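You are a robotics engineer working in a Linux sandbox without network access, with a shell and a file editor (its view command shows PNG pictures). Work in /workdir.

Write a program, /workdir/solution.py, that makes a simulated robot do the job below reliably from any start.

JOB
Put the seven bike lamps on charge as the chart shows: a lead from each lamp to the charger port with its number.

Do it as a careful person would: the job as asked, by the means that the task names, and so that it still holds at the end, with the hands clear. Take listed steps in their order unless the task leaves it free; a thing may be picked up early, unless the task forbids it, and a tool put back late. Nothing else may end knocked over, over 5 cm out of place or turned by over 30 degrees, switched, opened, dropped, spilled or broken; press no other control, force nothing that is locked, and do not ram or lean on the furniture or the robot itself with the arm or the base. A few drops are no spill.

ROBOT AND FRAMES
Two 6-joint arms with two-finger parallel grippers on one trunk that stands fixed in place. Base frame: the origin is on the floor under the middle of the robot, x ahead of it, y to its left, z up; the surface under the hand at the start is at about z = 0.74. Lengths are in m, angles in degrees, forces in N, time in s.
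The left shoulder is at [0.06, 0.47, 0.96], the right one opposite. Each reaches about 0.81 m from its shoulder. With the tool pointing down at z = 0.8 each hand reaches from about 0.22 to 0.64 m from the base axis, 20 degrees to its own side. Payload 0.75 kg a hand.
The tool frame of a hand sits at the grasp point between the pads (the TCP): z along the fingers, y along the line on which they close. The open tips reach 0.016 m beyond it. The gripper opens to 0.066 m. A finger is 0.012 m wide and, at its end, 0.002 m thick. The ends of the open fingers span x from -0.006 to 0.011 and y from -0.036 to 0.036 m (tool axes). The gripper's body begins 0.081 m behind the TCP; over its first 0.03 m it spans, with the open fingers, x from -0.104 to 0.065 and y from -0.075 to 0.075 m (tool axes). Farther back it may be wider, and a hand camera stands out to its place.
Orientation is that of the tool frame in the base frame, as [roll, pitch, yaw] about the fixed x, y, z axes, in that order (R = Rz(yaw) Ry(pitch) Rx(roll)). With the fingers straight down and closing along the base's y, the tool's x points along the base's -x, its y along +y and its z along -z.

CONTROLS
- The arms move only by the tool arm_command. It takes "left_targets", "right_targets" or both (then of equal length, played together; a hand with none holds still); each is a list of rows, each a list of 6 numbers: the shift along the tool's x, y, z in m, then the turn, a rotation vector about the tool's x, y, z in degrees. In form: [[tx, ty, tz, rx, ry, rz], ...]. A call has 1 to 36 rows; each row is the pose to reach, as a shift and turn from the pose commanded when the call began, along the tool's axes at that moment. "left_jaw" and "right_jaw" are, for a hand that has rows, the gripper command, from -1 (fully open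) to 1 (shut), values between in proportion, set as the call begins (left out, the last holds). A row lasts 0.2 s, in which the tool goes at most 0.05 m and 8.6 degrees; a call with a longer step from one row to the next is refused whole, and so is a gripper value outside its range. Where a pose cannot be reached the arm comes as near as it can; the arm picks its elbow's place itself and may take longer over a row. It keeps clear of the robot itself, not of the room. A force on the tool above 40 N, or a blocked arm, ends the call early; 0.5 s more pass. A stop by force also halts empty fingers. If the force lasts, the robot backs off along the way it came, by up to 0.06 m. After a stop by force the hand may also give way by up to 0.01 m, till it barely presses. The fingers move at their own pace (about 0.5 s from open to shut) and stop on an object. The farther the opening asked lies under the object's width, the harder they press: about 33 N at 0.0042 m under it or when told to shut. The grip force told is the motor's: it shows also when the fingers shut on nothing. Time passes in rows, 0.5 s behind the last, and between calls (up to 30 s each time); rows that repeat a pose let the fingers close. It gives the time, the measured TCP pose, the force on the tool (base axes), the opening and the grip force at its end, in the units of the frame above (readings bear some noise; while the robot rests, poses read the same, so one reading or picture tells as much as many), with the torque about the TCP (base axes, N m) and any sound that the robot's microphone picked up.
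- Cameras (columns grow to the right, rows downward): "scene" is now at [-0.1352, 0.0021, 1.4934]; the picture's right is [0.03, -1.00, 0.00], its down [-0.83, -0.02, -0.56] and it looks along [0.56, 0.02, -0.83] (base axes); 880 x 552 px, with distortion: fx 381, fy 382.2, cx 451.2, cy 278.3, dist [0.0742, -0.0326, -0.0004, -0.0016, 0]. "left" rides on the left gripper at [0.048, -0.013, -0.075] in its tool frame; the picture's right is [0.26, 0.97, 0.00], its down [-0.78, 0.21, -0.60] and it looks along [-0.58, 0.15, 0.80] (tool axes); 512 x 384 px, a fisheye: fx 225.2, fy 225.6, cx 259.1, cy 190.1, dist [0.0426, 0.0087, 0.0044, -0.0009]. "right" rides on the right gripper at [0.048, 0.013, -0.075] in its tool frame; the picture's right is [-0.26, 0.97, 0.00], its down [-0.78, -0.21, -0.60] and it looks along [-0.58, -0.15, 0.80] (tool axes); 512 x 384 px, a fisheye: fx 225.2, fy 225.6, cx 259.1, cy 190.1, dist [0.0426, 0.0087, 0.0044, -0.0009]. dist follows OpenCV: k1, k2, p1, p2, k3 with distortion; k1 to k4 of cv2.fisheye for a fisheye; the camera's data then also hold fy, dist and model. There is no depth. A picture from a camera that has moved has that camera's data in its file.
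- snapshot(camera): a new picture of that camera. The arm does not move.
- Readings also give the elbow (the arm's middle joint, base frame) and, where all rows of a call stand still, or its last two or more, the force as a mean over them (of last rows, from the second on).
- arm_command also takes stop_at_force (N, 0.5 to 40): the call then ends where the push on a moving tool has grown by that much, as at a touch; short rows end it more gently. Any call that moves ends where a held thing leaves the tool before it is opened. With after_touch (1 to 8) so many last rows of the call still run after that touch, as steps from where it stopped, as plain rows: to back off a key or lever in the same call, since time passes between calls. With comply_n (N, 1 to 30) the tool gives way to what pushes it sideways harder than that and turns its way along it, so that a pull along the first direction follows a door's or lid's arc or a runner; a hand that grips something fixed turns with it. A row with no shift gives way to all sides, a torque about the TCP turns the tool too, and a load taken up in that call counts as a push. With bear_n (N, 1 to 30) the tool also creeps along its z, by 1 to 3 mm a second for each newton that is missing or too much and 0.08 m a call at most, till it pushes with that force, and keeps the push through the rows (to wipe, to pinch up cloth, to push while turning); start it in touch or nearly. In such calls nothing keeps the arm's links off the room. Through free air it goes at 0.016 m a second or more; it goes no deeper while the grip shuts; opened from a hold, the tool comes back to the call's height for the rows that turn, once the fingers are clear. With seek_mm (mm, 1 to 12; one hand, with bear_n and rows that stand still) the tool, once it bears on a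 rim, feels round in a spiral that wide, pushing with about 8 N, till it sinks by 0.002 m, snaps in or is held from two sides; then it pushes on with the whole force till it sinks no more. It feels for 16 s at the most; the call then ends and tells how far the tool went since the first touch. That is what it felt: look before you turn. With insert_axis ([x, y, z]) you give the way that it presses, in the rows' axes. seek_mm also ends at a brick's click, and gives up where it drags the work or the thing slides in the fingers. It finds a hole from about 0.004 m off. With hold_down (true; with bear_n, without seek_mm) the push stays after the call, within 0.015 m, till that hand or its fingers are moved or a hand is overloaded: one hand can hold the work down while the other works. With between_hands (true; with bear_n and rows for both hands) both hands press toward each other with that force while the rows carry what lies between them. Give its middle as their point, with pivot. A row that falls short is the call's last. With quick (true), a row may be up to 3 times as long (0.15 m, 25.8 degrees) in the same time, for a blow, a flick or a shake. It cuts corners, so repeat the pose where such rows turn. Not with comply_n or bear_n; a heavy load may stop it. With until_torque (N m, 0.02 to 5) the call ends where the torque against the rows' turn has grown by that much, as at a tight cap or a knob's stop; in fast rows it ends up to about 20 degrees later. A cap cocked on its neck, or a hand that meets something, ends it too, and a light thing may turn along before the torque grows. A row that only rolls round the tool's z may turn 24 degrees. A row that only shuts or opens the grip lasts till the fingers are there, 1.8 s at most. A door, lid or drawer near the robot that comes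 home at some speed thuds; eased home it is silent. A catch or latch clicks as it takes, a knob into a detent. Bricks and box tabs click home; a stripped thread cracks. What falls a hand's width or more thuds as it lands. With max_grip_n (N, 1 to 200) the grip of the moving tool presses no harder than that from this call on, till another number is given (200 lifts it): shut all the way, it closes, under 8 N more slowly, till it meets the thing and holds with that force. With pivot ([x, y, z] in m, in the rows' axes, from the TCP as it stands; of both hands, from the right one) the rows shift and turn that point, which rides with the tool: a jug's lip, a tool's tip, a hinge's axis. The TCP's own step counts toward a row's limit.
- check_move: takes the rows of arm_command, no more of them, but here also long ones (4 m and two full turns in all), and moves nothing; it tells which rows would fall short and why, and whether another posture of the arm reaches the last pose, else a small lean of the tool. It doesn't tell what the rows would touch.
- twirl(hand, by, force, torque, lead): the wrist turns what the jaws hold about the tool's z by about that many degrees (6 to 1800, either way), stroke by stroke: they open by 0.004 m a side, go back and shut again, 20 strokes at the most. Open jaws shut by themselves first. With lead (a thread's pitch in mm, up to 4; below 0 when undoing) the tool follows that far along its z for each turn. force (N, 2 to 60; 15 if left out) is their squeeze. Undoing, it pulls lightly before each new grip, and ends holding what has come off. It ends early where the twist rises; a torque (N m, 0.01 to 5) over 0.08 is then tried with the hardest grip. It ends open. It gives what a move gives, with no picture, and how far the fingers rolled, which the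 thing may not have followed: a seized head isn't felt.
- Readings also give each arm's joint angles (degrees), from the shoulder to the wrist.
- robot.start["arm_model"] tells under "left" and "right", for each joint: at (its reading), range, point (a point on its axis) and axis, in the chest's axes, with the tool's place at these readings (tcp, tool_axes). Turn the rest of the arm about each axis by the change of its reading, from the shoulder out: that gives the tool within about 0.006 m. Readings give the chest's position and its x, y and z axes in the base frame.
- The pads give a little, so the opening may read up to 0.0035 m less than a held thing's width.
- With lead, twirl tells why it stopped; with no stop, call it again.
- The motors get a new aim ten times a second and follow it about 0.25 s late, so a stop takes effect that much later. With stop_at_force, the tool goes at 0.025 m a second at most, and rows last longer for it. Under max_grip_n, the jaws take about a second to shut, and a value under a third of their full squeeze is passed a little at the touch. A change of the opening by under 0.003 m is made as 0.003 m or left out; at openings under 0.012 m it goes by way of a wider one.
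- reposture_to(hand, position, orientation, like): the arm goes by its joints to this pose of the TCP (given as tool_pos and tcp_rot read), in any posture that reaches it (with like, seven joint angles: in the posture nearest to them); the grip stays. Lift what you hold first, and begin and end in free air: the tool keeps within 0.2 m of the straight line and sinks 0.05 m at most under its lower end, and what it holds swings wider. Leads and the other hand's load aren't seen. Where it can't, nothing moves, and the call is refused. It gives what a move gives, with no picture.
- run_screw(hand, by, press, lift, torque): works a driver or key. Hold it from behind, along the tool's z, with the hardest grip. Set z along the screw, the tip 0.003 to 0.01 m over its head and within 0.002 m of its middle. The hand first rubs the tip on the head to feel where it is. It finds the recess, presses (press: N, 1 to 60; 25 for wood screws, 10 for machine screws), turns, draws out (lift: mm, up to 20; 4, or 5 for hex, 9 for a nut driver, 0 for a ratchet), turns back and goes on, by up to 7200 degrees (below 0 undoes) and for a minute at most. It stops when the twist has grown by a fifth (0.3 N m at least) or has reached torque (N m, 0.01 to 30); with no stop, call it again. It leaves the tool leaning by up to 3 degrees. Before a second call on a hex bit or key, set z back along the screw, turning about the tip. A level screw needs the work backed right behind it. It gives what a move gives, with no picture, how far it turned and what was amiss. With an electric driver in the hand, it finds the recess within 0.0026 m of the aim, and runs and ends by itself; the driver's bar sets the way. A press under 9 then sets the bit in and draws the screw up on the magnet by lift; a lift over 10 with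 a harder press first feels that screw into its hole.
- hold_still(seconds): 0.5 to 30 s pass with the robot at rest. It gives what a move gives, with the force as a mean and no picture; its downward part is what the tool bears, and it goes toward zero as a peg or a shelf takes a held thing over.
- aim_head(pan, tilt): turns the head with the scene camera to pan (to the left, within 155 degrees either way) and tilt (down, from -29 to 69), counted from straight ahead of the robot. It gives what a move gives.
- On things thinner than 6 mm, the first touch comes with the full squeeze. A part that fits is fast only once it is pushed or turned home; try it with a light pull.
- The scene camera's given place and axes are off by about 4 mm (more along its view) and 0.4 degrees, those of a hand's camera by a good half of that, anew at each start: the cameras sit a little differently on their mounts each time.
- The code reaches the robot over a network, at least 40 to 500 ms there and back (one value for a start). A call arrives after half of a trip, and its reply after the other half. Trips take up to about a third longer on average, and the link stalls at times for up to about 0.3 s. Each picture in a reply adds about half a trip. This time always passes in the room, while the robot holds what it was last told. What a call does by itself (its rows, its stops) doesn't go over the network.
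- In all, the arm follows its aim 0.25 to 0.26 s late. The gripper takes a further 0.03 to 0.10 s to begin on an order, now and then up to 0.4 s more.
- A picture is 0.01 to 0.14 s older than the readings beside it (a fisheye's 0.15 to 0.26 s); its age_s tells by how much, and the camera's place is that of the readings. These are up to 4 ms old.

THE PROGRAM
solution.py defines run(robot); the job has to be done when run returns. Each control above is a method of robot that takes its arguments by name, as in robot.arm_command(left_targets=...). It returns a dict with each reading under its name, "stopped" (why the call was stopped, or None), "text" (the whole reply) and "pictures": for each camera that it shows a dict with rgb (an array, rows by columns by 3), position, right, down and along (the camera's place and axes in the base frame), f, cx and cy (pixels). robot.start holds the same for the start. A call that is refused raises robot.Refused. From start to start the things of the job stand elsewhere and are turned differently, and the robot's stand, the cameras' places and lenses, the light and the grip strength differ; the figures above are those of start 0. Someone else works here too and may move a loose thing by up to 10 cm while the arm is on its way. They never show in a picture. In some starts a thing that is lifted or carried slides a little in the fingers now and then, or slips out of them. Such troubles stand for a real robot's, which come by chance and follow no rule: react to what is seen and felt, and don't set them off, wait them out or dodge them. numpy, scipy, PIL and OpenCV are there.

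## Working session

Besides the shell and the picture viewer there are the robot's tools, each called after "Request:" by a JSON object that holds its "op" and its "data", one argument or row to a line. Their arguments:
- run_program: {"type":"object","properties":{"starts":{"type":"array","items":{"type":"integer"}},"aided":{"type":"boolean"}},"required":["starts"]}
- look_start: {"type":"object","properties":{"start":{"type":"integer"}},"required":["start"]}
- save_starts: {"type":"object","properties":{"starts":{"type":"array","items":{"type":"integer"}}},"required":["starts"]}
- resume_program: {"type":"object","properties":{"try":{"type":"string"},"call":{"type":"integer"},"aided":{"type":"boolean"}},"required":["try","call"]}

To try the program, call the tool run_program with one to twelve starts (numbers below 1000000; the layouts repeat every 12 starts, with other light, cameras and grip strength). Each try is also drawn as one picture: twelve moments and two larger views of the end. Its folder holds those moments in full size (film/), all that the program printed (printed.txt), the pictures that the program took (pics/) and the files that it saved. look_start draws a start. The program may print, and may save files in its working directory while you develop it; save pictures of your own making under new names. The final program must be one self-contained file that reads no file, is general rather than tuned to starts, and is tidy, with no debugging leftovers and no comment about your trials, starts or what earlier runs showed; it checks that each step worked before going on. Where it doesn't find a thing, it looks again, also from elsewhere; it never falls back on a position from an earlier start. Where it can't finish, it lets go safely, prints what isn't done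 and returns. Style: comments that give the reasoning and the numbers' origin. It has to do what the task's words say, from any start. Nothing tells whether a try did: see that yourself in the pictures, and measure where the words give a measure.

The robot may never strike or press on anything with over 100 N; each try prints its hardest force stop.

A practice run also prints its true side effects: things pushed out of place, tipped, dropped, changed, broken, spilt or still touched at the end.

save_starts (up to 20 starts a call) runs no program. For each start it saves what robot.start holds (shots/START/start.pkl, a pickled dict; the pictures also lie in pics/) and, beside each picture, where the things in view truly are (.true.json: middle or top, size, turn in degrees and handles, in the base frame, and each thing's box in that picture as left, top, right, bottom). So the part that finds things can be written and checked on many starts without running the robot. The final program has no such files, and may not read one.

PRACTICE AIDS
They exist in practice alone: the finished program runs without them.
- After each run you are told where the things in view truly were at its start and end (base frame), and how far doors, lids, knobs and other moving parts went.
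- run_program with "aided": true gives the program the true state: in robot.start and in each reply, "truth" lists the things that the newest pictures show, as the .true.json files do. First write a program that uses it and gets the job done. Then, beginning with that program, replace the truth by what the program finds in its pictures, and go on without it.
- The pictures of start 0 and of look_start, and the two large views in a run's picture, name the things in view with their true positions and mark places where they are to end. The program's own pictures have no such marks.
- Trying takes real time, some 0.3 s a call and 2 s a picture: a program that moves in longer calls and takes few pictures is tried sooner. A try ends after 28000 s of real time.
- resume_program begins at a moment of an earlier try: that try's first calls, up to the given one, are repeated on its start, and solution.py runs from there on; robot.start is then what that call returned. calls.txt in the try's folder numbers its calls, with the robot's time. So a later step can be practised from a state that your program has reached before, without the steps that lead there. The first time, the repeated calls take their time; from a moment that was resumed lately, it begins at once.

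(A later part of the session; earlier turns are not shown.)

```bash
cd /workdir; cat summ.py; cat devlib.py 2>/dev/null | head -30; cat dev.py; cat ed.py; cat build.sh
```

```text
import sys,glob,re
K={'black wide':'Bw','white wide':'Ww','round':'R','small flat':'S'}
for d in sorted(glob.glob('runs/%s_*'%sys.argv[1])):
    if len(sys.argv)>2 and d.split('start')[-1] not in sys.argv[2:]: continue
    out=[]
    for l in open(d+'/log.txt'):
        m=re.search(r'== connect (.*) socket (\d+) attempt (\d+) t ([\d.]+)',l)
        if m: out.append('\n  %s %s%s:'%(m[4].split('.')[0],K[m[1]],m[2]) if m[3]=='0' else '|'); continue
        if '-- shift' in l: out.append('sh'+[v for k,v in K.items() if k in l][0])
        elif ' take ' in l: out.append('g'+l.split()[-1])
        elif 'PROBE' in l: out.append('SNAP' if 'PROBE snap' in l else 'o')
        elif 'BEAR' in l: out.append('b')
        elif 'ROOM' in l: out.append('\n  room')
        elif ' tip ' in l: out.append('TIP')
        elif l[5:].startswith('CHECK'): out.append('CHECK')
        elif 'SEEK' in l: out.append('SNAP' if 'SEEK snap' in l else 'k')
        elif ' press ' in l: out.append('p')
        elif 'HEARD' in l and 'snap' in l: out.append('!')
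        elif 'HEARD' in l: out.append(l.split()[-1])
        elif 'regrip' in l: out.append('rg')
        elif 'spot' in l: out.append('lay')
        elif 'PUT OFF' in l or 'DOUBT' in l: out.append(l[5:].strip())
        elif 'hover' in l and float(re.search(r'match (-?[\d.]+)',l)[1])<0.5: out.append('nohover')
        elif ' view ' in l: out.append('v')
    s=' '.join(out).replace('! SNAP','K!').replace('v v','vv').replace('v v','vv').replace('p p','pp').replace('p p','pp').replace('p !','p!').replace('! p','p!')
    print(d.split('_')[-1],s.replace('\n ',' ;'))
import os, pickle, time, sys
np.set_printoptions(precision=1, suppress=True, linewidth=220)
class dev:
    class Stop(BaseException): pass
    T0, rec, file = time.time(), None, None
    real = staticmethod(lambda: int(time.time() - dev.T0))
    @staticmethod
    def start_number():
        try: return int(os.getcwd().split('start')[-1])
        except ValueError: return 0
    @staticmethod
    def begin(robot):
        try: dev.file = open('log.txt', 'w')
        except OSError: return robot
        dev.rec = dev.Recorder(robot); return dev.rec
    class Recorder:
        def __init__(s, robot):
            s.robot, s.n, s.start, s.Refused = robot, 0, robot.start, robot.Refused; s.put(('start', {}, s.start, 0))
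        def put(s, e):
            with open('rec%03d.pkl' % (s.n // 80), 'ab') as f: pickle.dump(e, f)
        def __getattr__(s, name):
            def call(**k):
                t = time.time(); s.n += 1
                try: r = getattr(s.robot, name)(**k)
                except s.Refused as x: s.put((name, k, str(x), 0)); raise
                s.put((name, k, r, time.time() - t)); return r
            return call
def log(*a):
    if dev.file: print('%4d' % dev.rec.n, *a, file=dev.file, flush=True)
"""Development only: records every call and reply, and can replay an earlier record up to a call."""
import pickle, time
class Stop(BaseException): pass
def load(path):
    out=[]
    import glob
    for name in sorted(glob.glob(path+'/rec*.pkl')):
        with open(name,'rb') as f:
            while True:
                try: out.append(pickle.load(f))
                except Exception: break
    return out
class Refused(Exception): pass
class Recorder:
    def __init__(s,robot,replay=None,upto=10**9,save=True):
        s.robot=robot; s.old=load(replay) if replay else None; s.upto=upto if replay else 0; s.n=0; s.k=0
        s.Refused=robot.Refused if robot else Refused
        s.start=s.old[0][2] if replay else robot.start
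        s.f=open('rec.pkl','wb') if save else None; s.put(('start',{},s.start,0))
    def put(s,e):
        if s.f: pickle.dump(e,s.f); s.f.flush()
    def __getattr__(s,name):
        def call(**k):
            if s.n<s.upto:
                s.k+=1
                if s.k>=len(s.old): raise Stop()
                e=s.old[s.k]
                if e[0]!=name: print('REPLAY MISMATCH',s.k,name,e[0]); raise Stop()
                s.put(e); s.n+=1
                if isinstance(e[2],str): raise s.Refused(e[2])
                return e[2]
            if s.robot is None: raise Stop()
            t=time.time(); s.n+=1
            try: r=getattr(s.robot,name)(**k)
            except s.Refused as x:
                s.put((name,k,str(x),0)); raise
            s.put((name,k,r,time.time()-t)); return r
        return call

import numpy as np
np.set_printoptions(precision=1,suppress=True,linewidth=220)
REC=[None]; LOG=[None]
def log(*a):
    if LOG[0] is None: return
    r=REC[0]; print('%4d'%(r.n if r else 0),*a,file=LOG[0],flush=True)
def begin(robot,**k):
    LOG[0]=open('log.txt','w'); REC[0]=Recorder(robot,**k); return REC[0]
T0=time.time()
def real(): return int(time.time()-T0)
def start_number():
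    import os
    try: return int(os.getcwd().split('start')[-1])
    except ValueError: return 0
def sub(path, a, b, n=1):
    path='/workdir/src/'+path; s=open(path).read(); assert s.count(a)>=1,(path,a); open(path,'w').write(s.replace(a,b) if n==0 else s.replace(a,b,n))
def between(path, a, b, new):
    path='/workdir/src/'+path; s=open(path).read(); i=s.index(a); j=s.index(b,i) if b else len(s); open(path,'w').write(s[:i]+new+s[j:])
G,O,S,P,M,H,T,J='1_geometry.py','2_outlines.py','3_station.py','4_plugs.py','5_model.py','6_hand.py','7_track.py','8_job.py'
cd /workdir; cat src/[0-9]*.py | sed -e '/^#DEVLIB/{r devlib.py' -e 'd}' > core.py; cp core.py solution.py
```

```bash
cd /workdir; python summ.py 015 49 51 53 55 57
```

```text
start49 vvvvvvvvvv  ; room v shWw g16.8 lay v shS g12.0 lay  ; 96 R8: v g10.5 k b ! b  ; 148 Bw0: v g16.8 K!  ; 189 R10: v g10.5 K!  ; 221 Bw2: v g16.8 K!  ; 257 Bw1: v g16.8 K!  ; 290 R7: v g10.5 K!  ; 332 Bw3: v shBw g16.8 lay | v g16.8 K!  ; 396 R9: v shR g10.5 lay | v g10.2 K!  ; 460 S11: v g11.7 K!  ; 495 Ww5: v g16.8 k b b p rg b b p!  ; 565 Ww6: v g16.8 K!  ; 600 S12: v g12.0 k b b p rg ! b  ; 669 S13: v shS g11.7 lay | v shS g12.0 lay | v g0.0 | v shS g12.0 lay | v shS g11.7 lay | v g11.7 K!  ; 834 Ww4: v shWw g1.8 lay | v g16.8 k b b p k b k b ! b CHECK
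start51 vvvvvv  ; room v shWw g16.8 lay v shS g11.9 lay  ; room v shR g10.4 lay v shBw g16.8 lay  ; 106 R8: vvvv g10.4 K!  ; 149 Bw0: vvvv g16.8 k b b pp rg b ! b  ; 225 R10: v g10.4 K!  ; 264 Bw2: v g16.8 k b b pp rg b b pp rg b b pp rg b b pp rg lay | v g16.8 k b b pp rg b b p rg b b p rg b b p rg lay | vvvv g16.8 k b b pp rg b b pp rg b b pp rg b b p rg lay | v g16.8 k b b pp k b b p rg b b p rg b b p rg b b pp rg lay | v g16.8 k b b p!  ; 811 Bw1: v g16.8 K!  ; 850 R7: v g10.4 k b b pp rg b b p rg b b p rg b b pp rg lay | v g10.4 k b b pp!  ; 1033 Bw3: v shBw g16.8 lay | v g16.8 K!  ; 1088 R9: v shR g10.4 lay | v shR g5.2 lay | v g10.4 K!  ; 1178 S11: v g11.9 K!  ; 1215 Ww5: v g16.8 K!  ; 1252 Ww6: v g16.8 k b b p!  ; 1304 S12: v g11.9 K!  ; 1345 S13: v shS g11.9 lay | v shS g11.9 lay | v g11.9 K!  ; 1431 Ww4: v g16.8 k ! b CHECK DOUBTFUL black wide 0
start53 vvvvvv  ; room v shWw g16.7 lay v shS g11.9 lay  ; room v shS g11.9 lay v shWw g16.7 lay  ; 120 Bw2: v g16.7 K!  ; 155 R10: v g10.3 K!  ; 193 Bw0: v g16.7 k b b pp rg b b pp rg b b pp rg b b pp rg lay | vv shBw g17.8 lay | vvvv g16.7 k b b pp k b b pp rg b b pp rg b b pp rg b b pp rg lay | v g16.7 k b b pp rg ! b  ; 602 R8: v g10.5 K!  ; 642 R9: v shR g2.4 lay | v shR g10.5 lay | vvvv shR g10.5 lay | v g10.5 K!  ; 746 Bw3: v shBw g16.7 lay | v shBw g17.0 lay | v g19.2 TIP lay | vv g17.0 k b ! b  ; 859 Bw1: vvvvvvvvv g16.7 K!  ; 918 R7: v g10.5 k K!  ; 985 S11: vvv shS g2.2 lay | v shS g11.9 lay | v g11.9 K!  ; 1079 Ww5: vvvvv g17.0 k b | v shWw nohover | v shWw nohover | v shWw nohover | v shWw g12.7 lay | v shWw nohover | v shWw nohover | v shWw nohover PUT OFF a white wide plug would not go in  ; 1182 Ww6: v | vvvvvvvvvvvvvvvvvvvvvv PUT OFF a white wide plug was not found again  ; 1278 S13: v shS g11.9 lay | v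 shS g11.9 lay | v g11.9 K!  ; 1374 Ww4: vvvv shWw g2.2 lay | vvv g16.7 K! CHECK DOUBTFUL black wide 3 DOUBTFUL black wide 1  ; room vvvvvv shWw g11.9 TIP lay  ; 1509 Ww5:
start55 vvvvvvvvvv  ; room v shWw g16.8 lay v shS g11.9 lay  ; room v shBw g16.8 lay  ; 129 R8: vv g10.5 K!  ; 168 Bw0: vv g16.8 K!  ; 220 R10: v g10.5 K!  ; 267 Bw2: v g16.8 k b b pp rg b rg b b pp rg b b pp rg lay | v g16.8 k b b pp rg b b pp rg b b pp | vvvvvvvvvvvvvvvvvvvvvv PUT OFF a black wide plug was not found again  ; 587 Bw1: v g16.8 K!  ; 626 R7: v g10.5 k b b pp rg b b pp rg b b pp rg b b pp rg lay | v g10.1 k b b pp rg b b pp rg b b pp rg b b pp rg lay | v g10.1 K!  ; 998 Bw3: vvvv shBw g16.8 lay | vvvv g16.8 K!  ; 1080 R9: v shR g10.5 lay | v g10.5 k b ! b  ; 1165 S11: v shS g11.9 lay | v shS g11.9 lay | thud v g0.0 | v g11.9 K!  ; 1290 Ww5: v shWw g10.5 lay pop | CHECK DOUBTFUL black wide 3 DOUBTFUL black wide 1 DOUBTFUL black wide 0 vv shWw PUT OFF a white wide plug lies out of reach  ; 1358 Ww6: v g16.8 k b b pp!  ; 1426 S12: v g11.9 k b b K!  ; 1499 S13: v shS g11.9 lay | v g11.9 K!  ; 1567 Ww4: v shWw g2.4 lay | vvv g16.8 k b b pp! rg b rg b b p rg b rg lay |
start57 vvvvvv  ; room v shWw g16.8 lay v shS g4.2 lay  ; 86 R8: v g10.6 K!  ; 122 Bw0: v g16.8 k b b pp rg b b pp rg b b p!  ; 221 R10: v g10.4 K!  ; 255 Bw2: v g16.8 k b b pp rg b | vvvvvvvvv nohover | vvvvvvvvvvvvvvv nohover | vvvvvvvvvvvvvvv nohover | vvvvvvvvvvvvvvv nohover | vvvvvvvvvvvvvvv nohover | vvvvvvvvvvvvvvv nohover | vvvvvvvvvvvvvvv nohover PUT OFF a black wide plug would not go in  ; 762 Bw3: v shBw g16.8 lay | v g16.8 K!  ; 829 R9: v shR g10.6 lay | v g10.4 K!  ; 893 Bw1: v g16.8 K!  ; 937 R7: v g10.4 k b b pp rg b b pp rg b b pp | v shR g0.0 | v shR g0.0 | v shR g1.8 lay | v g10.4 k b b pp rg b b pp rg b b pp rg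 b b pp rg lay | v g10.4 K!  ; 1283 Ww6: v g16.8 k b b pp rg b b pp rg b b pp rg b b pp rg lay | v g16.8 K!  ; 1475 S12: v shS g4.0 lay | v shS g2.2 lay | v g12.0 k b ! b  ; 1571 S11: v g12.0 K!  ; 1607 Ww5: v g16.8 K!  ; 1647 S13: v shS g11.8 lay | v g12.0 K!  ; 1711 Ww4: v shWw g2.2 lay | v g16.8 K! CHECK DOUBTFUL black wide 0  ; 1799 Bw2:
```

```bash
cd /workdir; for s in $(ls -d runs/017_*); do echo $s; grep -E "== trial|probe|V[ABCD][0-9]|seek3" $s/log.txt | awk '{ if ($2=="==") printf "\n %s%s:", $5, $6=="wide"? $7 : $6; else printf " %s/%s", $2, $3 }' ; echo; done | cut -c1-150 | head -150
```

```text
runs/017_start48

 round8: probe/no VA12/no VA16/SNAP
 round8: probe/no VB12/SNAP
 round8: probe/no VC12/SNAP
 round8: probe/no VD12/SNAP
 round7: probe/no VA12/no VA16/SNAP
 round7: probe/no VB12/SNAP
 round7: probe/no VC12/SNAP
 round7: probe/no VD12/SNAP
 round9: probe/no VA12/SNAP
 round9: probe/no VB12/no VB16/no VB20/no VB24/no VB28/no
runs/017_start50

 black4: probe/no VA12/SNAP
 black4: probe/no VB12/no VB16/SNAP
 black4: probe/no VC12/SNAP
 black4: probe/no VD12/SNAP
 black5: probe/no VA12/SNAP
 black5: probe/no VB12/no VB16/no VB20/SNAP
 black5: probe/no VC12/SNAP
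 black5: probe/no VD12/SNAP
 black6: probe/no VA12/no VA16/SNAP
runs/017_start51

 round8: probe/no VB12/no VB16/no VB20/no VB24/no VB28/no
 round8: probe/no VC12/SNAP
 round8: probe/no VD12/SNAP
 round8: probe/no VA12/no VA16/SNAP
 round7: probe/no VB12/no seek3/no VB16/no
 round7: probe/no VC12/no VC16/no VC20/no VC24/no VC28/no
 round7: probe/no VD12/no VD16/no VD20/no VD24/no VD28/no
runs/017_start52

 black2: probe/no VB12/no VB16/SNAP
 black2: probe/no VC12/SNAP
 black2: probe/no VD12/SNAP
 black2: probe/no VA12/SNAP
 black0: probe/no VB12/SNAP
 black0: probe/no VC12/SNAP
 black0: probe/no VD12/SNAP
 black0: probe/no VA12/SNAP
 black3: probe/no VB12/SNAP
runs/017_start54

 round8: probe/no VC12/no VC16/no VC20/no VC24/no VC28/no
 round8: probe/no VD12/no VD16/no VD20/no VD24/no VD28/SNAP
 round8: probe/no VA12/no VA16/no VA20/no VA24/no VA28/no
 round8: probe/no VB12/no VB16/no VB20/no VB24/no VB28/no
 round7: probe/no VC12/no VC16/no VC20/no VC24/no VC28/no
 round7: probe/no VD12/no VD16/no VD20/no VD24/SNAP
runs/017_start55

 black2: probe/no VC12/SNAP
 black2: probe/no VD12/SNAP
 black2: probe/no VA12/SNAP
 black2: probe/no VB12/no VB16/SNAP
 black0: probe/no VC12/SNAP
 black0: probe/no VD12/no VD16/no VD20/SNAP
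 black0: probe/no VA12/SNAP
 black0: probe/no VB12/no VB16/SNAP
 black3: probe/no VC12/SNAP
runs/017_start56

 black4: probe/no VC12/SNAP
 black4: probe/no VD12/no VD16/SNAP
 black4: probe/no VA12/no VA16/SNAP
 black4: probe/no VB12/no VB16/no VB20/no VB24/no VB28/no
 black5: probe/no VC12/SNAP
 black5: probe/no VD12/SNAP
 black5: probe/no VA12/SNAP
 black5: probe/no VB12/no VB16/SNAP
 black6: probe/no VC12/SNAP
runs/017_start60

 round8: probe/no VA12/SNAP
 round8: probe/no VB12/SNAP
 round8: probe/no VC12/SNAP
 round8: probe/no VD12/SNAP
 round7: probe/no VA12/SNAP
 round7: probe/no VB12/SNAP
 round7: probe/no VC12/SNAP
 round7: probe/no VD12/no VD16/no VD20/no VD24/no VD28/no
 round9: probe/no VA12/no VA16/SNAP
 round9: probe/no VB12/SNAP
runs/017_start61

 black2: probe/no VA12/SNAP
 black2: probe/no VB12/SNAP
 black2: probe/no VC12/SNAP
 black2: probe/no VD12/SNAP
 black0: probe/no VA12/SNAP
 black0: probe/no VB12/no VB16/SNAP
 black0: probe/no VC12/SNAP
 black0: probe/no VD12/no VD16/SNAP
 black3:
 black3: probe/no VA12/no VA16/SNAP
 black3: probe/no VB12/SNAP
 black3: probe/no VC12/SNAP
runs/017_start62

 black4:
 black4: probe/no VA12/SNAP
 black4: probe/no VB12/SNAP
 black4: probe/no VC12/SNAP
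 black5: probe/no VD12/SNAP
 black5: probe/no VA12/SNAP
 black5: probe/no VB12/SNAP
 black5: probe/no VC12/SNAP
 black6: probe/no VD12/SNAP
 black6: probe/no VA12/SNAP
 black6: probe/no VB12/SNAP
 black6: probe/no VC12/SNAP
 black4: probe/no VD12/SNAP
runs/017_start64

 black2: probe/no VB12/SNAP
 black2: probe/no VC12/SNAP
 black2: probe/no VD12/SNAP
 black2: probe/no VA12/SNAP
 black0: probe/no VB12/SNAP
 black0: probe/no VC12/SNAP
 black0: probe/no VD12/SNAP
 black0: probe/no VA12/SNAP
 black3: probe/no VB12/SNAP
runs/017_start65

 black4: probe/no VB12/SNAP
 black4: probe/no VC12/SNAP
 black4: probe/no VD12/SNAP
 black4: probe/no VA12/SNAP
 black5: probe/no VB12/SNAP
 black5: probe/no VC12/SNAP
 black5: probe/no VD12/SNAP
 black5: probe/no VA12/SNAP
 black6: probe/no VB12/SNAP
 black6: probe/no VC12/SNAP
 black6: probe/no VD12/SNAP
 black6: probe/no VA12/SNAP
 black4: probe/no VB12/SNAP
```

```bash
cd /workdir; for s in 51 54 60 48; do echo $s; grep -E "== trial|start|probe|V[ABCD](12|16)|seek3" runs/017_start$s/log.txt | cut -c6-125 | grep -B3 -A1 -E "VC12"; done; python summ.py 015 48 50 52 54 56 58 59 | cut -c1-1500
```

```text
51
== trial 1 round 8 t 73.2 real 489
   start no [ 2.4 -0.4  0.8] [-2.5, 0.7, 1.1] [179.5  25.2 175.7] 0.0s T [495. 310. 791.] yaw -91.0 tilt 90
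   probe no [-3.8 -0.8  0.4] [-7.9, 2.4, 6.9] [179.4  24.9 176. ] 2.5s T [501. 310. 792.] yaw -90.0 tilt 89
   VC12 SNAP [-9.7 -1.1  0.9] [-18.6, 3.1, 8.7] [179.6  26.8 175.9] 4.4s T [507. 310. 791.] yaw -91.0 tilt 92
== trial 2 round 8 t 113.7 real 801
--
== trial 5 round 7 t 228.7 real 1458
   start no [ 2.3 -0.7  0.6] [-3.4, 1.0, 0.8] [179.   16.8 176.3] 0.0s T [495. 371. 792.] yaw -90.0 tilt 89
   probe no [-4.1 -0.2  0.5] [-11.1, 1.7, 6.2] [178.9  16.3 176.2] 2.7s T [501. 370. 792.] yaw -90.0 tilt 89
   VC12 no [-9.  -0.5  3.7] [-14.9, -0.5, 2.9] [179.2  17.8 176.5] 4.4s T [504. 370. 790.] yaw -91.0 tilt 97
   VC16 no [-11.8  -0.5   4.8] [-13.7, 0.1, 0.2] [179.6  18.  176.5] 4.4s T [504. 370. 790.] yaw -91.0 tilt 95
54
== trial 0 round 8 t 28.5 real 142
   start no [ 2.2 -1.7  0.6] [-3.6, 1.2, 0.1] [-179.6   13.2 -177.4] 0.0s T [495. 312. 791.] yaw -90.0 tilt 89
   probe no [-1.1 -0.6  2.1] [-7.0, 1.6, 7.5] [-179.8   12.4 -177.3] 3.1s T [498. 311. 790.] yaw -90.0 tilt 89
   VC12 no [-6.5  0.5  7.8] [-14.9, -0.3, -2.6] [ 179.8   13.  -178.6] 4.4s T [501. 310. 785.] yaw -90.0 tilt 110
   VC16 no [-10.1   0.1  13.3] [-7.6, -3.2, -11.3] [ 179.7   13.7 -179. ] 4.5s T [503. 311. 778.] yaw -81.0 tilt 130
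--
== trial 4 round 7 t 261.2 real 1462
   start no [ 1.1 -2.9 -0.4] [-3.4, 0.1, 1.6] [-179.4   13.4 -178. ] 0.0s T [494. 372. 797.] yaw -92.0 tilt 93
   probe no [-5.1 -1.   4.4] [-10.5, 0.9, 0.2] [-179.6   12.3 -178.3] 3.0s T [500. 370. 793.] yaw -90.0 tilt 87
   VC12 no [-9.3 -1.   4.9] [-13.1, 0.4, 0.7] [-179.4   13.4 -177.1] 4.5s T [504. 370. 792.] yaw -89.0 tilt 90
   VC16 no [-9.5 -0.8  5.1] [-20.9, 0.6, 4.2] [-179.2   13.5 -177.1] 4.5s T [504. 370. 792.] yaw -89.0 tilt 90
60
== trial 2 round 8 t 66.8 real 521
   start no [ 0.8 -1.3 -1.1] [-4.6, 1.0, 0.8] [-175.8   10.2 -172.3] 0.0s T [497. 311. 792.] yaw -92.0 tilt 92
   probe no [-4.8 -0.7 -0.4] [-11.3, 2.5, 5.4] [-176.     9.6 -172.4] 2.6s T [502. 311. 792.] yaw -91.0 tilt 89
   VC12 SNAP [-9.3 -0.8  0.2] [-15.6, 0.1, 1.0] [-174.9   10.8 -172.2] 4.4s T [506. 310. 791.] yaw -92.0 tilt 92
== trial 3 round 8 t 87.6 real 719
--
== trial 6 round 7 t 149.0 real 1133
   start no [ 2.1 -1.  -0.9] [-4.7, 0.7, 0.2] [-175.7    9.1 -172.4] 0.0s T [495. 371. 792.] yaw -93.0 tilt 92
   probe no [-4.6 -0.7 -0.1] [-10.9, 1.6, 4.8] [-175.7    8.4 -172.7] 2.6s T [502. 371. 791.] yaw -92.0 tilt 92
   VC12 SNAP [-9.9 -0.6  0.3] [-14.3, -0.2, 1.4] [-175.1    8.6 -171.9] 4.4s T [506. 370. 791.] yaw -92.0 tilt 92
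== trial 7 round 7 t 168.6 real 1250
48
== trial 2 round 8 t 75.0 real 589
   start no [ 2.6 -1.1  0.4] [-5.0, 1.1, 0.4] [-175.6    9.1 -171.2] 0.0s T [495. 311. 792.] yaw -90.0 tilt 89
   probe no [-4.  -0.4  0.2] [-11.4, 3.4, 5.5] [-175.7    8.5 -171.3] 2.7s T [501. 310. 792.] yaw -91.0 tilt 90
   VC12 SNAP [-9.9 -0.2  0.5] [-15.0, 1.6, 0.3] [-175.5    8.8 -171.7] 4.4s T [507. 310. 791.] yaw -91.0 tilt 92
== trial 3 round 8 t 96.1 real 756
--
== trial 6 round 7 t 185.8 real 1279
   start no [ 2.2 -1.4  0.2] [-4.9, 1.5, 0.6] [-175.1   12.5 -170.2] 0.0s T [494. 371. 791.] yaw -90.0 tilt 89
   probe no [-5.  -0.   0.6] [-9.7, 0.4, 6.1] [-175.2   12.  -170.5] 2.7s T [501. 370. 792.] yaw -91.0 tilt 90
   VC12 SNAP [-10.4   0.2   0.7] [-15.6, 0.9, 1.0] [-175.2   12.6 -170.3] 4.4s T [507. 370. 791.] yaw -91.0 tilt 92
== trial 7 round 7 t 206.7 real 1384
start48 vvvvvv  ; room v shWw g16.8 lay v shS g11.8 lay  ; 72 Bw2: v g16.9 o b b pp o k b b pp | vv shBw g16.9 lay | v g16.8 o b ! b  ; 193 R10: v g10.6 o b b pp rg b b pp rg b b pp rg b b pp rg lay | vvvv g10.6 o b b pp rg b b pp rg b b pp rg b b pp | vvvv g10.6 o b b pp rg b b pp rg b b pp rg b b pp | vvvv g10.6 o b b pp rg b b pp rg b b pp rg b pp | vvvv g10.3 o b b pp rg b b pp rg b b pp rg b b pp | vvvv g10.6 o b b pp rg b b pp rg b b pp | vvvv g10.6 o b b pp rg b b pp rg b b pp | vvvv g10.6 o b b pp rg b b pp rg b b pp PUT OFF a round plug would not go in  ; 995 Bw0: v nohover | vv nohover | v nohover | vv nohover | vv nohover | v nohover | v nohover | vv nohover PUT OFF a black wide plug would not go in  ; 1046 R9: v g10.6 o b b pp rg b b pp rg b b pp rg b b pp rg lay | vvvv g10.6 o ! b  ; 1202 Bw3: v g16.8 o ! b  ; room vv shR nohover vv shR nohover vv shR g10.6 lay vv shBw nohover vv shBw nohover vv shBw nohover  ; 1301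 Bw1: vvvvvvvv g16.8 o b b pp o k lay | v g17.0 o k o k o k b b pp rg b rg b b pp rg b b pp rg lay pop |
start50 vvvvvvvvvv  ; room v shWw g16.8 lay v shS g11.8 lay  ; 102 R8: v g10.4 o b b pp o b b pp o k b b pp lay | v g10.4 o b b pp rg b b pp | v g10.4 o b b pp rg b b pp | v g10.4 o b b pp rg b b pp | v g10.4 o b b pp | v g10.4 o b b pp rg b b pp | v g10.4 o b b pp rg b b pp | v g10.4 o b b pp rg b b pp PUT OFF a round plug would not go in  ; 666 R10: v g10.4 o b b pp rg b b pp | v g10.4 o b b pp rg b b pp rg b b pp | v g10.4 o b b pp rg b b pp | v g10.4 o b b pp rg b b pp rg b b pp rg b b | v g10.4 o b b pp rg b b pp | v g10.4 o b b pp rg b b pp rg b b | v g10.6 o b b pp rg b b pp | v g10.4 o b b pp rg b b pp PUT OFF a round plug would not go in  ; room v shR g10.4 lay v shBw g16.8 lay  ; room v shBw g16.8 lay v shR g10.4 lay  ; 1361 Bw0: vv g16.8 o b b pp o k o b b pp lay | v g16.8 o b b pp o k o b b pp lay | vvvv g16.8 o b b pp o k o k lay |
start52 vvvvvv  ; room v shWw g16.9 lay v shS g11.9 lay  ; 85 R8: v g10.4 o b b pp rg b b pp rg b b pp rg b b pp | v shR nohover | v shR nohover | v shR nohover | v shR nohover | v shR nohover | v shR nohover | v shR nohover PUT OFF a round plug would not go in  ; room vvvv shBw g16.7 lay  ; 298 R10: v g10.4 o b b pp lay | v g10.4 o b b pp rg b b pp rg b b pp | v g10.3 o b o b b pp o b b pp lay | v g10.4 o b b pp rg b b pp | v g0.0 | v g0.0 shR g10.4 lay | v g10.4 o k b b pp rg b b pp rg b b pp rg b b pp rg lay | v g10.4 o b b pp rg b b pp PUT OFF a round plug would not go in  ; room vvvv shR g10.4 lay vv shBw g5.2 lay  ; room v shBw g16.7 lay v shR g10.3 lay  ; 974 Bw1: vvvv g16.7 o k o k rg ! b  ; 1081 R7: vvvv g10.4 o b b pp rg b b pp rg b b pp!  ; room v shWw g16.7 lay v shS g12.1 lay  ; room v shR g10.4 lay  ; 1263 Bw3: vvvv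 shBw g16.7 lay | v shBw g16.9 lay | vv g16.7 o ! b  ; 1364 R9: v shR g10.4 lay | v g10.4 o k b b pp rg b b pp rg b b pp | vv g10.3 o ! b  ; 1536 S11: v g11.9 o k o K!  ; 1613 Ww5:
start54 vvvvvvvvvv  ; room v shWw g17.0 lay v shS g12.0 lay  ; 95 R8: v g10.5 o b b pp rg b b pp rg b b pp rg b b pp rg lay | vv g10.5 o b b pp rg b b pp rg b b pp rg b b pp rg lay | vv g10.5 o b b pp rg b b pp rg b b pp rg b b pp rg lay | v g10.5 o b b pp rg b b pp rg b b pp rg b b pp rg lay | v g10.5 o b b pp rg b b pp rg b b pp rg b b pp | vv g10.5 o b b pp rg b b pp rg b b pp rg b b pp rg lay | vv g10.5 o b b pp rg b b pp rg b b pp rg b b pp rg | vv nohover PUT OFF a round plug would not go in  ; 960 R10: v g10.5 o b b pp!  ; 1005 Bw2: v g16.8 o b b pp!  ; room vv shR nohover vv shR g3.2 lay v shBw g16.8 lay  ; 1095 Bw1: vvvv shBw g17.0 lay | v g17.0 o b b pp o b b pp o b lay | v g17.0 o b ! b  ; 1233 R7: v g10.3 o b b pp rg b rg b b pp | v shR g10.5 lay | v g10.5 o b b pp o K!  ; 1403 Bw3: v shBw g16.8 lay | v g17.0 o k o b b pp rg ! b  ; 1502 R9: v shR g10.3 lay | v shR g10.3 lay | v g10.3 o ! b  ; 1582 S11: v g0.0 | v g12.0 o K!  ; 1637 Ww5: v shWw PUT OFF a white wide plug lies out of reach  ; 1639 Ww6: v shWw g17.0 lay | vvv shWw g3.7 lay |
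start56 vvvvvv  ; room v shWw g16.8 lay v shS g11.8 lay  ; room v shR g10.5 lay  ; 112 R8: v g10.5 o b b pp rg b b pp rg b b pp | v g10.5 o b b pp rg b b pp | v g10.5 o b b pp rg b b pp rg b b pp | v g10.5 o b b pp rg b b pp rg b b pp | v g10.5 o b b pp rg b b pp rg b b pp | v g10.5 o b b pp rg b b pp rg b b pp | v g10.5 o b b pp rg b b pp rg b b pp | v g10.5 o b b pp rg b b pp rg b b pp PUT OFF a round plug would not go in  ; room v shR g10.5 lay v shBw g16.8 lay  ; 938 Bw1: v g16.9 o b b pp o b b pp o b b pp lay | v g16.8 o b b pp o b b pp rg b b pp rg b b pp rg b b pp rg lay | v g18.9 TIP lay | v g18.8 TIP lay | v g18.5 TIP lay | v g18.8 TIP lay | v g17.1 o b b pp o b b pp o k lay | v g18.6 TIP lay PUT OFF a black wide plug would not go in  ; room v shBw g16.9 lay  ; 1417 R10: v g10.5 o ! b  ; 1455 Bw2: v g16.8 o b b pp rg b b pp rg b b pp rg b b pp rg | vvvvvvvvvvvvvvvvvvvvvv nohover | vvvvvvvvvvvvvvvvvvvvvv PUT OFF a black wide plug was not found again  ; room v shBw g17.2 lay  ; 1779 Bw3:
start58 vvvvvvvvvvv  ; room v shWw g16.9 lay v shS g12.0 lay  ; 94 R8: v g10.4 o ! b  ; 126 Bw0: v g16.9 o ! b  ; 157 R10: v g10.4 o b b pp o b b pp rg b b pp rg b b pp | v g10.4 o b b pp o b b pp o b b pp lay | v g10.4 o b b pp rg b b pp | v g10.4 o b b pp o k b b o b b pp rg b b pp rg b b pp rg b b pp | v g10.4 o b b pp o b b pp o b b pp lay | v g10.4 o b b pp o b b pp o k b b pp lay | v g10.4 o b b pp o k b b pp o b b pp lay | v g10.4 o b b pp rg b b pp PUT OFF a round plug would not go in  ; room v shBw g16.9 lay thud v shR g10.4 lay  ; 997 Bw1: v g16.9 o b b pp lay | v g0.0 | v g0.0 shBw g0.0 | v g0.0 shBw g0.0 | v g8.8 TIP lay | v g16.1 o k o k o k lay pop | CHECK DOUBTFUL black wide 0 vvvv g0.0 shBw g17.9 TIP lay | v g0.0 PUT OFF a black wide plug would not go in  ; room v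 shR g10.4 lay v shBw g17.2 lay  ; room v shBw g16.9 lay vvv shR g10.4 lay  ; 1386 Bw3: v shBw g16.9 lay | vv g0.0 |
start59 vvvvvv  ; room v shWw g16.8 lay v shS g12.1 lay  ; 73 Bw2: v g16.8 K!  ; 105 R10: v g10.5 k b ! b  ; 152 R9: v g10.5 K!  ; 182 Bw3: v shBw g14.4 TIP lay | v g0.0 | v g0.0 shBw g0.0 | v g0.0 shBw g0.0 | v g0.0 shBw g0.0 | v g0.0 shBw g0.0 | v g0.0 shBw g0.0 | v g0.0 shBw g0.0 PUT OFF a black wide plug would not go in  ; 401 Bw0: vv nohover | v g0.0 | v g17.2 k b b p k k lay | v g0.0 shBw g17.2 lay | v g17.2 k b b p k b b pp k lay | v g0.0 | v g17.2 k b b pp | v shBw nohover PUT OFF a black wide plug would not go in  ; room vvvvvv shBw nohover vvvvvvvvvvvvvvvvvvvvvv PUT OFF a black wide plug was not found again  ; room v shBw g16.8 lay v shR g10.5 lay  ; 921 S11: v g11.7 k k b b pp rg b b pp rg ! b  ; 1026 Ww5: v g16.8 k b b pp rg b b p!  ; room v shBw g16.8 lay v shR g10.9 lay  ; 1121 Ww6: v g16.8 K!  ; 1157 S12: v shS g2.0 lay | v g11.7 K!  ; room vv shBw g16.8 lay pop v shR g10.5 lay  ; 1249 S13: CHECK DOUBTFUL small flat 12 v shS g11.7 lay | v shS g11.7 lay | v g12.1 K!  ; 1358 Ww4: v shWw g0.0 | v shWw g0.0 | v g0.0 | v g0.0 shWw g0.0 | v shWw g0.0 | v g0.0 | v g0.0 shWw g0.0 | v g0.0 shWw g0.0 PUT OFF a white wide plug would not go in CHECK  ; room v shR g10.5 lay vvvvvvvvvvvvvvvvvvvvvv shBw nohover vvvvvvvvvvvvvvvvvvvvvv PUT OFF a black wide plug was not found again  ; 1704 Ww4:
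```

```bash
cd /workdir; grep -nE "ports|plan|== connect|view|moved|spot|hover|shift|take" runs/015_start53/log.txt | cut -d: -f2- | cut -c1-260 | sed -n 1,110p
```

```text
  11 view 0.440 -0.273 we(400,-260,22)0.93 st(416,-299,20)0.93 rd(486,-192,-7)0.85 st(474,5,8)0.83 rd(415,11,11)0.71
  13 view 0.440 -0.173 we(400,-259,21)0.89 st(476,7,10)0.91 we(475,49,9)0.85 st(417,-298,20)0.88 rd(488,-191,-7)0.84 be(408,54,9)0.79 be(491,-149,-7)0.79 rd(417,13,10)0.82 rd(455,111,29)0.73
  15 view 0.439 -0.043 we(474,49,8)0.94 st(475,6,9)0.91 be(451,152,23)0.82 rd(456,112,27)0.85 be(407,54,8)0.79 rd(487,-191,-8)0.84 be(490,-149,-8)0.78 rd(416,13,9)0.82 st(455,199,11)0.80 st(401,-261,19)0.80 we(445,239,11)0.75 st(416,-298,21)0.73
  24 view 0.439 0.347 we(447,240,11)0.92 be(451,154,22)0.86 st(456,199,11)0.90 be(479,401,-2)0.84 rd(477,359,-3)0.85 rd(455,112,21)0.80
  26 view 0.439 0.227 we(448,240,11)0.93 we(474,47,2)0.90 be(480,401,-1)0.87 st(457,199,12)0.91 st(475,7,8)0.88 rd(476,359,-1)0.88 be(407,56,8)0.80 rd(456,112,22)0.84 be(452,154,21)0.79 rd(415,14,4)0.79 we(390,35,-21)0.61 rd(379,54,7)0.64
  28 view 0.439 0.087 we(447,240,11)0.93 we(475,47,3)0.92 st(476,6,7)0.93 st(456,199,12)0.93 be(451,153,23)0.85 rd(457,112,23)0.85 be(490,-148,-9)0.79 rd(416,14,7)0.83 rd(477,359,-1)0.75 rd(486,-190,-10)0.73 be(406,55,6)0.66
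  28 ports [2 1 4 3 6 7 5] leads [('black wide', array([479.6, 401.3]), array([476.1, 359.2])), ('black wide', array([451.1, 153.8]), array([456.7, 112.1])), ('black wide', array([406.6,  56. ]), array([415.8,  14.1])), ('black wide', array([ 490. , -148.3]), 
  28 plan [('b', 0.15, 3), ('b', 0.06, 4), ('b', 0.4, 1), ('b', -0.15, 2), ('w', 0.05, 6), ('w', -0.26, 7), ('w', 0.24, 5)]
  30 view 0.447 0.240 we(447,240,11)0.92 we(473,47,3)0.91 be(479,401,-2)0.87 st(458,199,12)0.89 be(406,56,8)0.82 rd(477,359,-2)0.87 st(474,6,9)0.86 rd(455,112,22)0.85 be(452,153,21)0.78 rd(415,13,4)0.77 rd(379,54,7)0.66
  30 -- shift white wide [0.4 0.5]
  32 hover left white wide Grip(toe=0.005, opening=0.027000000000000003, lean=10, backward=False) match 0.96 [-0.7  0.1  0.6] at [446.3 240.2  12. ] [1, 9, 14, 15]
  35 take off [-1.1  0.2 -0.1] dz 0.3 gap 16.7
  35 spot 0.9 [420.  518.    0.1] [0.4 0.5]
  42 view 0.458 0.199 st(452,232,-53)0.93 we(474,47,1)0.89 st(474,6,8)0.90 be(479,401,-2)0.83 rd(476,359,-2)0.87 rd(456,112,23)0.86 be(406,56,8)0.80 be(452,154,22)0.74 rd(414,14,3)0.77
  42    moved small flat [457.9 199.4  12.1] [451.5 231.8 -52.6]
  42 -- shift small flat [0.4 0.5]
  44 hover left small flat Grip(toe=0.005, opening=0.022000000000000002, lean=10, backward=False) match 0.95 [-0.2 -0.7 -1.5] at [451.3 231.1 -54.1] [0, 8, 10, 14]
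  47 take off [-0.7  3.5 -0.2] dz 0.3 gap 11.9
  47 spot 1.1 [420.  470.    0.1] [0.4 0.5]
  54 view 0.464 0.006 we(474,47,3)0.91 st(475,6,8)0.95 be(451,153,22)0.85 be(489,-149,-8)0.82 rd(416,14,8)0.86 rd(456,112,23)0.86 rd(486,-191,-9)0.78
  54 -- shift small flat [ 0.4 -0.1]
  57 hover right small flat Grip(toe=0.005, opening=0.022000000000000002, lean=26, backward=False) match 0.94 [-0.2 -0.1 -0.9] at [474.9   5.7   7.2] [3, 10, 12, 17]
  60 take off [-3.   3.7 -1.5] dz 2.7 gap 11.9
  60 spot 0.4 [432.  -58.    0.1] [ 0.4 -0.1]
  67 view 0.464 0.047 we(474,48,7)0.92 st(434,-60,-1)0.91 be(451,153,22)0.81 be(490,-150,-8)0.81 be(406,54,6)0.80 rd(415,14,8)0.84 rd(456,112,28)0.83 rd(487,-191,-9)0.78
  67 -- shift white wide [ 0.4 -0. ]
  70 hover left white wide Grip(toe=0.005, opening=0.027000000000000003, lean=26, backward=False) match 0.95 [-0.3 -0.4 -1.7] at [473.6  48.    5.1] [1, 2, 6, 15, 16, 20]
  73 take off [-1.7  0.2  0.9] dz -0.0 gap 16.7
  73 spot 4.9 [456.  -10.    0.1] [ 0.4 -0. ]
  78 == connect black wide socket 2 attempt 0 t 120.0 real 406
  80 view 0.451 0.153 we(456,-8,-2)0.92 st(435,-60,-9)0.88 rd(476,359,-2)0.85 be(479,401,-2)0.80 rd(458,112,31)0.83 be(451,153,22)0.78 be(406,56,7)0.77 rd(415,14,8)0.81 be(403,72,15)0.62
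  82 hover left black wide Grip(toe=np.float64(0.008), opening=0.032, lean=22, backward=False) match 0.76 [-0.2  0.2  0.6] at [451.2 153.5  23. ] [2, 3, 7, 10, 16, 17]
  85 take off [-0.7 -0.5  0.1] dz 0.2 gap 16.7
  98 == connect round socket 10 attempt 0 t 155.4 real 579
 100 view 0.458 0.112 we(457,-9,-6)0.94 st(435,-60,-9)0.94 rd(457,111,32)0.86 be(490,-149,-9)0.77 rd(416,14,7)0.82 be(479,399,-7)0.75 rd(477,358,-1)0.80 rd(400,10,-158)0.63
 102 hover left round Grip(toe=np.float64(0.00668980551792397), opening=0.025800000000000003, lean=16, backward=False) match 0.84 [-0.5  0.1  1.4] at [456.6 111.6  33.6] [3, 4, 10, 17]
 105 take off [-0.5 -0.6  0.2] dz -0.1 gap 10.3
 119 plan [('b', 0.4, 1), ('b', 0.06, 4), ('b', -0.15, 2), ('w', -0.26, 7), ('w', -0.01, 6), ('w', 0.52, 5)]
 119 == connect black wide socket 0 attempt 0 t 193.1 real 803
 121 view 0.464 0.399 we(419,516,0)0.93 st(418,467,-0)0.94 be(479,401,-3)0.81 rd(477,359,-6)0.84
 123 hover left black wide Grip(toe=np.float64(0.0049303859774273845), opening=0.032, lean=12, backward=False) match 0.78 [ 0.3  0.5 -0.8] at [479.3 401.5  -3.8] [9]
 126 take off [ 0.9  7.  -0.6] dz 0.4 gap 16.7
 183 spot 0.8 [444.  182.    0.1] None
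 188 == connect black wide socket 0 attempt 1 t 337.8 real 1385
 190 view 0.444 0.182 we(461,-5,-42)0.94 st(427,-48,-53)0.89 rd(464,338,40)0.87 st(418,465,-1)0.84 rd(437,33,-40)0.76 st(408,79,-51)0.74 be(448,174,-43)0.64 rd(446,24,-50)0.65
 192 view 0.374 0.182 st(426,-47,-52)0.89 st(418,466,-1)0.83 rd(464,339,40)0.84 be(369,119,-52)0.68 be(451,175,-43)0.64 rd(384,109,-50)0.60
 192    moved black wide [444.  182.    0.1] [450.6 174.8 -43.3]
 192    moved black wide [406.   56.5   7. ] [369.2 119.5 -52. ]
 192    moved round [477.2 358.7  -5.9] [463.6 338.5  40. ]
 192    moved round [415.8  14.3   7.2] [436.5  32.9 -39.9]
 192    moved white wide [456.9  -8.5  -6.5] [460.8  -4.6 -42.2]
 192    moved small flat [435.3 -60.1  -8.6] [426.3 -47.4 -52.5]
 194 hover left black wide Grip(toe=np.float64(0.00668980551792397), opening=0.032, lean=16, backward=False) match 0.54 [ 0.3 -2.8 -1.3] at [450.9 171.9 -44.6] [0, 1, 14, 15]
 194 -- shift black wide None
 196 hover left black wide Grip(toe=0.005, opening=0.027000000000000003, lean=18, backward=False) match 0.55 [ 0.7 -0.3 -0. ] at [451.6 171.6 -44.6] [0, 1, 14, 15]
 199 take off [-0.8  5.6  0. ] dz 0.3 gap 17.8
 199 spot 0.9 [372.  182.    0.1] None
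 204 == connect black wide socket 0 attempt 2 t 359.4 real 1474
 206 view 0.372 0.182 rd(444,329,22)0.86 st(418,466,-0)0.84 be(373,178,-53)0.79 we(383,130,-32)0.63 be(368,119,151)0.61
 208 view 0.302 0.182 be(373,177,-52)0.84
 210 view 0.372 0.272 be(373,178,-56)0.83 st(418,466,0)0.87 rd(444,329,21)0.85 st(405,82,-52)0.75 rd(375,119,-50)0.69 rd(347,144,-31)0.68
 212 view 0.372 0.092 be(373,177,-53)0.85 be(432,64,-48)0.71
 212    moved black wide [372.  182.    0.1] [372.9 176.9 -52.9]
 212    moved black wide [369.2 119.5 -52. ] [432.1  63.9 -47.6]
 212    moved round [463.6 338.5  40. ] [443.6 328.7  21.6]
 214 hover left black wide Grip(toe=np.float64(0.0049303859774273845), opening=0.032, lean=12, backward=False) match 0.81 [-0.4  0.4 -0.8] at [372.5 177.3 -53.7] [1, 3, 4, 5, 6, 15, 16, 17, 18]
 217 take off [0.4 7.2 0.3] dz -0.4 gap 16.7
 286 spot 1.2 [444.  230.    0.1] None
 291 == connect black wide socket 0 attempt 3 t 535.8 real 2176
 293 view 0.444 0.230 we(461,-5,-42)0.90 we(421,515,-1)0.84 st(418,466,-1)0.88 rd(434,310,52)0.86 st(428,-49,-53)0.85 be(448,229,-0)0.78 st(405,82,-50)0.81 be(437,36,-33)0.73 st(464,52,151)0.65 rd(439,71,121)0.60
 293    moved black wide [432.1  63.9 -47.6] [437.3  35.7 -32.6]
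 293    moved round [443.6 328.7  21.6] [434.1 310.2  52.4]
 295 hover left black wide Grip(toe=np.float64(0.00668980551792397), opening=0.032, lean=16, backward=False) match 0.79 [ 0.3  0.1 -0.6] at [447.9 228.6  -0.8] [3, 9, 16]
 298 take off [-1.7  0.5  0.5] dz -0.0 gap 16.7
 326 == connect round socket 8 attempt 0 t 602.5 real 2748
 328 view 0.434 0.310 we(420,515,1)0.92 st(417,466,-1)0.90 rd(428,299,70)0.87 st(404,84,-50)0.77 rd(375,119,-49)0.74 rd(436,36,-38)0.72 st(375,95,131)0.71 rd(365,131,141)0.63
 328    moved round [434.1 310.2  52.4] [428.4 298.5  69.5]
 330 hover left round Grip(toe=np.float64(0.00668980551792397), opening=0.025800000000000003, lean=16, backward=False) match 0.81 [-0.4  0.1 -0.3] at [428.  298.6  69.3] [9]
 333 take off [ 0.5 -1.4 -0.3] dz 0.1 gap 10.5
 346 plan [('b', 0.04, 4), ('b', -0.15, 2), ('w', -0.0, 6), ('w', -0.26, 7), ('w', 0.51, 5)]
 346 == connect round socket 9 attempt 0 t 642.6 real 3039
 348 view 0.436 0.036 we(462,-5,-43)0.95 st(427,-49,-52)0.95 be(489,-149,-8)0.81 be(434,62,-42)0.78 rd(436,34,-36)0.81 rd(385,100,-47)0.78 rd(487,-190,-9)0.77
 348    moved black wide [437.3  35.7 -32.6] [433.7  62.3 -42. ]
 350 hover left round Grip(toe=np.float64(0.00668980551792397), opening=0.025800000000000003, lean=16, backward=False) match 0.62 [-0.1 -0.   1.3] at [436.   33.5 -35. ] [3, 4, 17, 18]
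 350 -- shift round None
 352 hover left round Grip(toe=0.005, opening=0.020800000000000003, lean=18, backward=False) match 0.64 [-0.5  0.3 -0.1] at [435.5  33.8 -35.1] [3, 4, 17, 18]
 355 take off [ 1.  -8.4 -0.1] dz -0.2 gap 2.4
 355 spot 0.9 [324.    2.    0.1] None
 360 == connect round socket 9 attempt 1 t 663.5 real 3305
 362 view 0.324 0.002 we(359,-28,-27)0.92 st(419,-44,-40)0.95 be(432,61,-29)0.84 rd(333,-3,-40)0.87 st(398,95,161)0.68 be(370,108,-18)0.61
 362    moved black wide [433.7  62.3 -42. ] [432.4  61.  -28.7]
 362    moved round [324.    2.    0.1] [332.5  -2.7 -39.7]
 362    moved white wide [462.1  -5.1 -43. ] [358.7 -27.6 -26.8]
 362    moved small flat [427.3 -48.9 -52.5] [419.  -43.7 -40.3]
 364 hover left round Grip(toe=np.float64(0.00668980551792397), opening=0.025800000000000003, lean=16, backward=False) match 0.59 [-0.7  1.7  1.5] at [331.8  -0.9 -38.2] [6, 11, 20]
 364 -- shift round None
 366 hover left round Grip(toe=0.005, opening=0.020800000000000003, lean=18, backward=False) match 0.60 [ 0.7 -0.8 -1.7] at [332.5  -1.7 -39.9] [5, 6, 11, 19, 20]
 369 take off [-2.2  0.2  1.4] dz -0.7 gap 10.5
 369 spot 1.2 [300.  -34.    0.1] None
 374 == connect round socket 9 attempt 2 t 683.0 real 3521
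 376 view 0.300 -0.034 we(315,-94,-88)0.94 be(424,59,-27)0.86 st(414,-45,-23)0.89 be(300,-23,113)0.65
 378 view 0.230 -0.034 we(315,-94,-89)0.93 st(413,-44,-23)0.89 be(302,-25,110)0.66
 380 view 0.300 0.056 we(315,-96,-88)0.94 be(424,59,-27)0.80 rd(300,-29,-51)0.61
 383 view 0.300 -0.124 we(314,-96,-90)0.87 st(400,-261,18)0.82 be(489,-150,-7)0.73 st(415,-298,21)0.77 rd(488,-192,-7)0.72 rd(301,-31,-49)0.67
 383    moved black wide [432.4  61.  -28.7] [423.9  58.8 -27.2]
 383    moved round [300.  -34.    0.1] [ 487.7 -191.8   -7. ]
 383    moved white wide [358.7 -27.6 -26.8] [314.8 -95.6 -88.1]
 383    moved small flat [419.  -43.7 -40.3] [412.8 -44.4 -22.8]
 383 -- shift round None
 385 hover right round Grip(toe=0.005, opening=0.020800000000000003, lean=18, backward=False) match 0.68 [-2.   0.1  0.9] at [ 485.7 -191.7   -6.1] [5, 6, 20]
```

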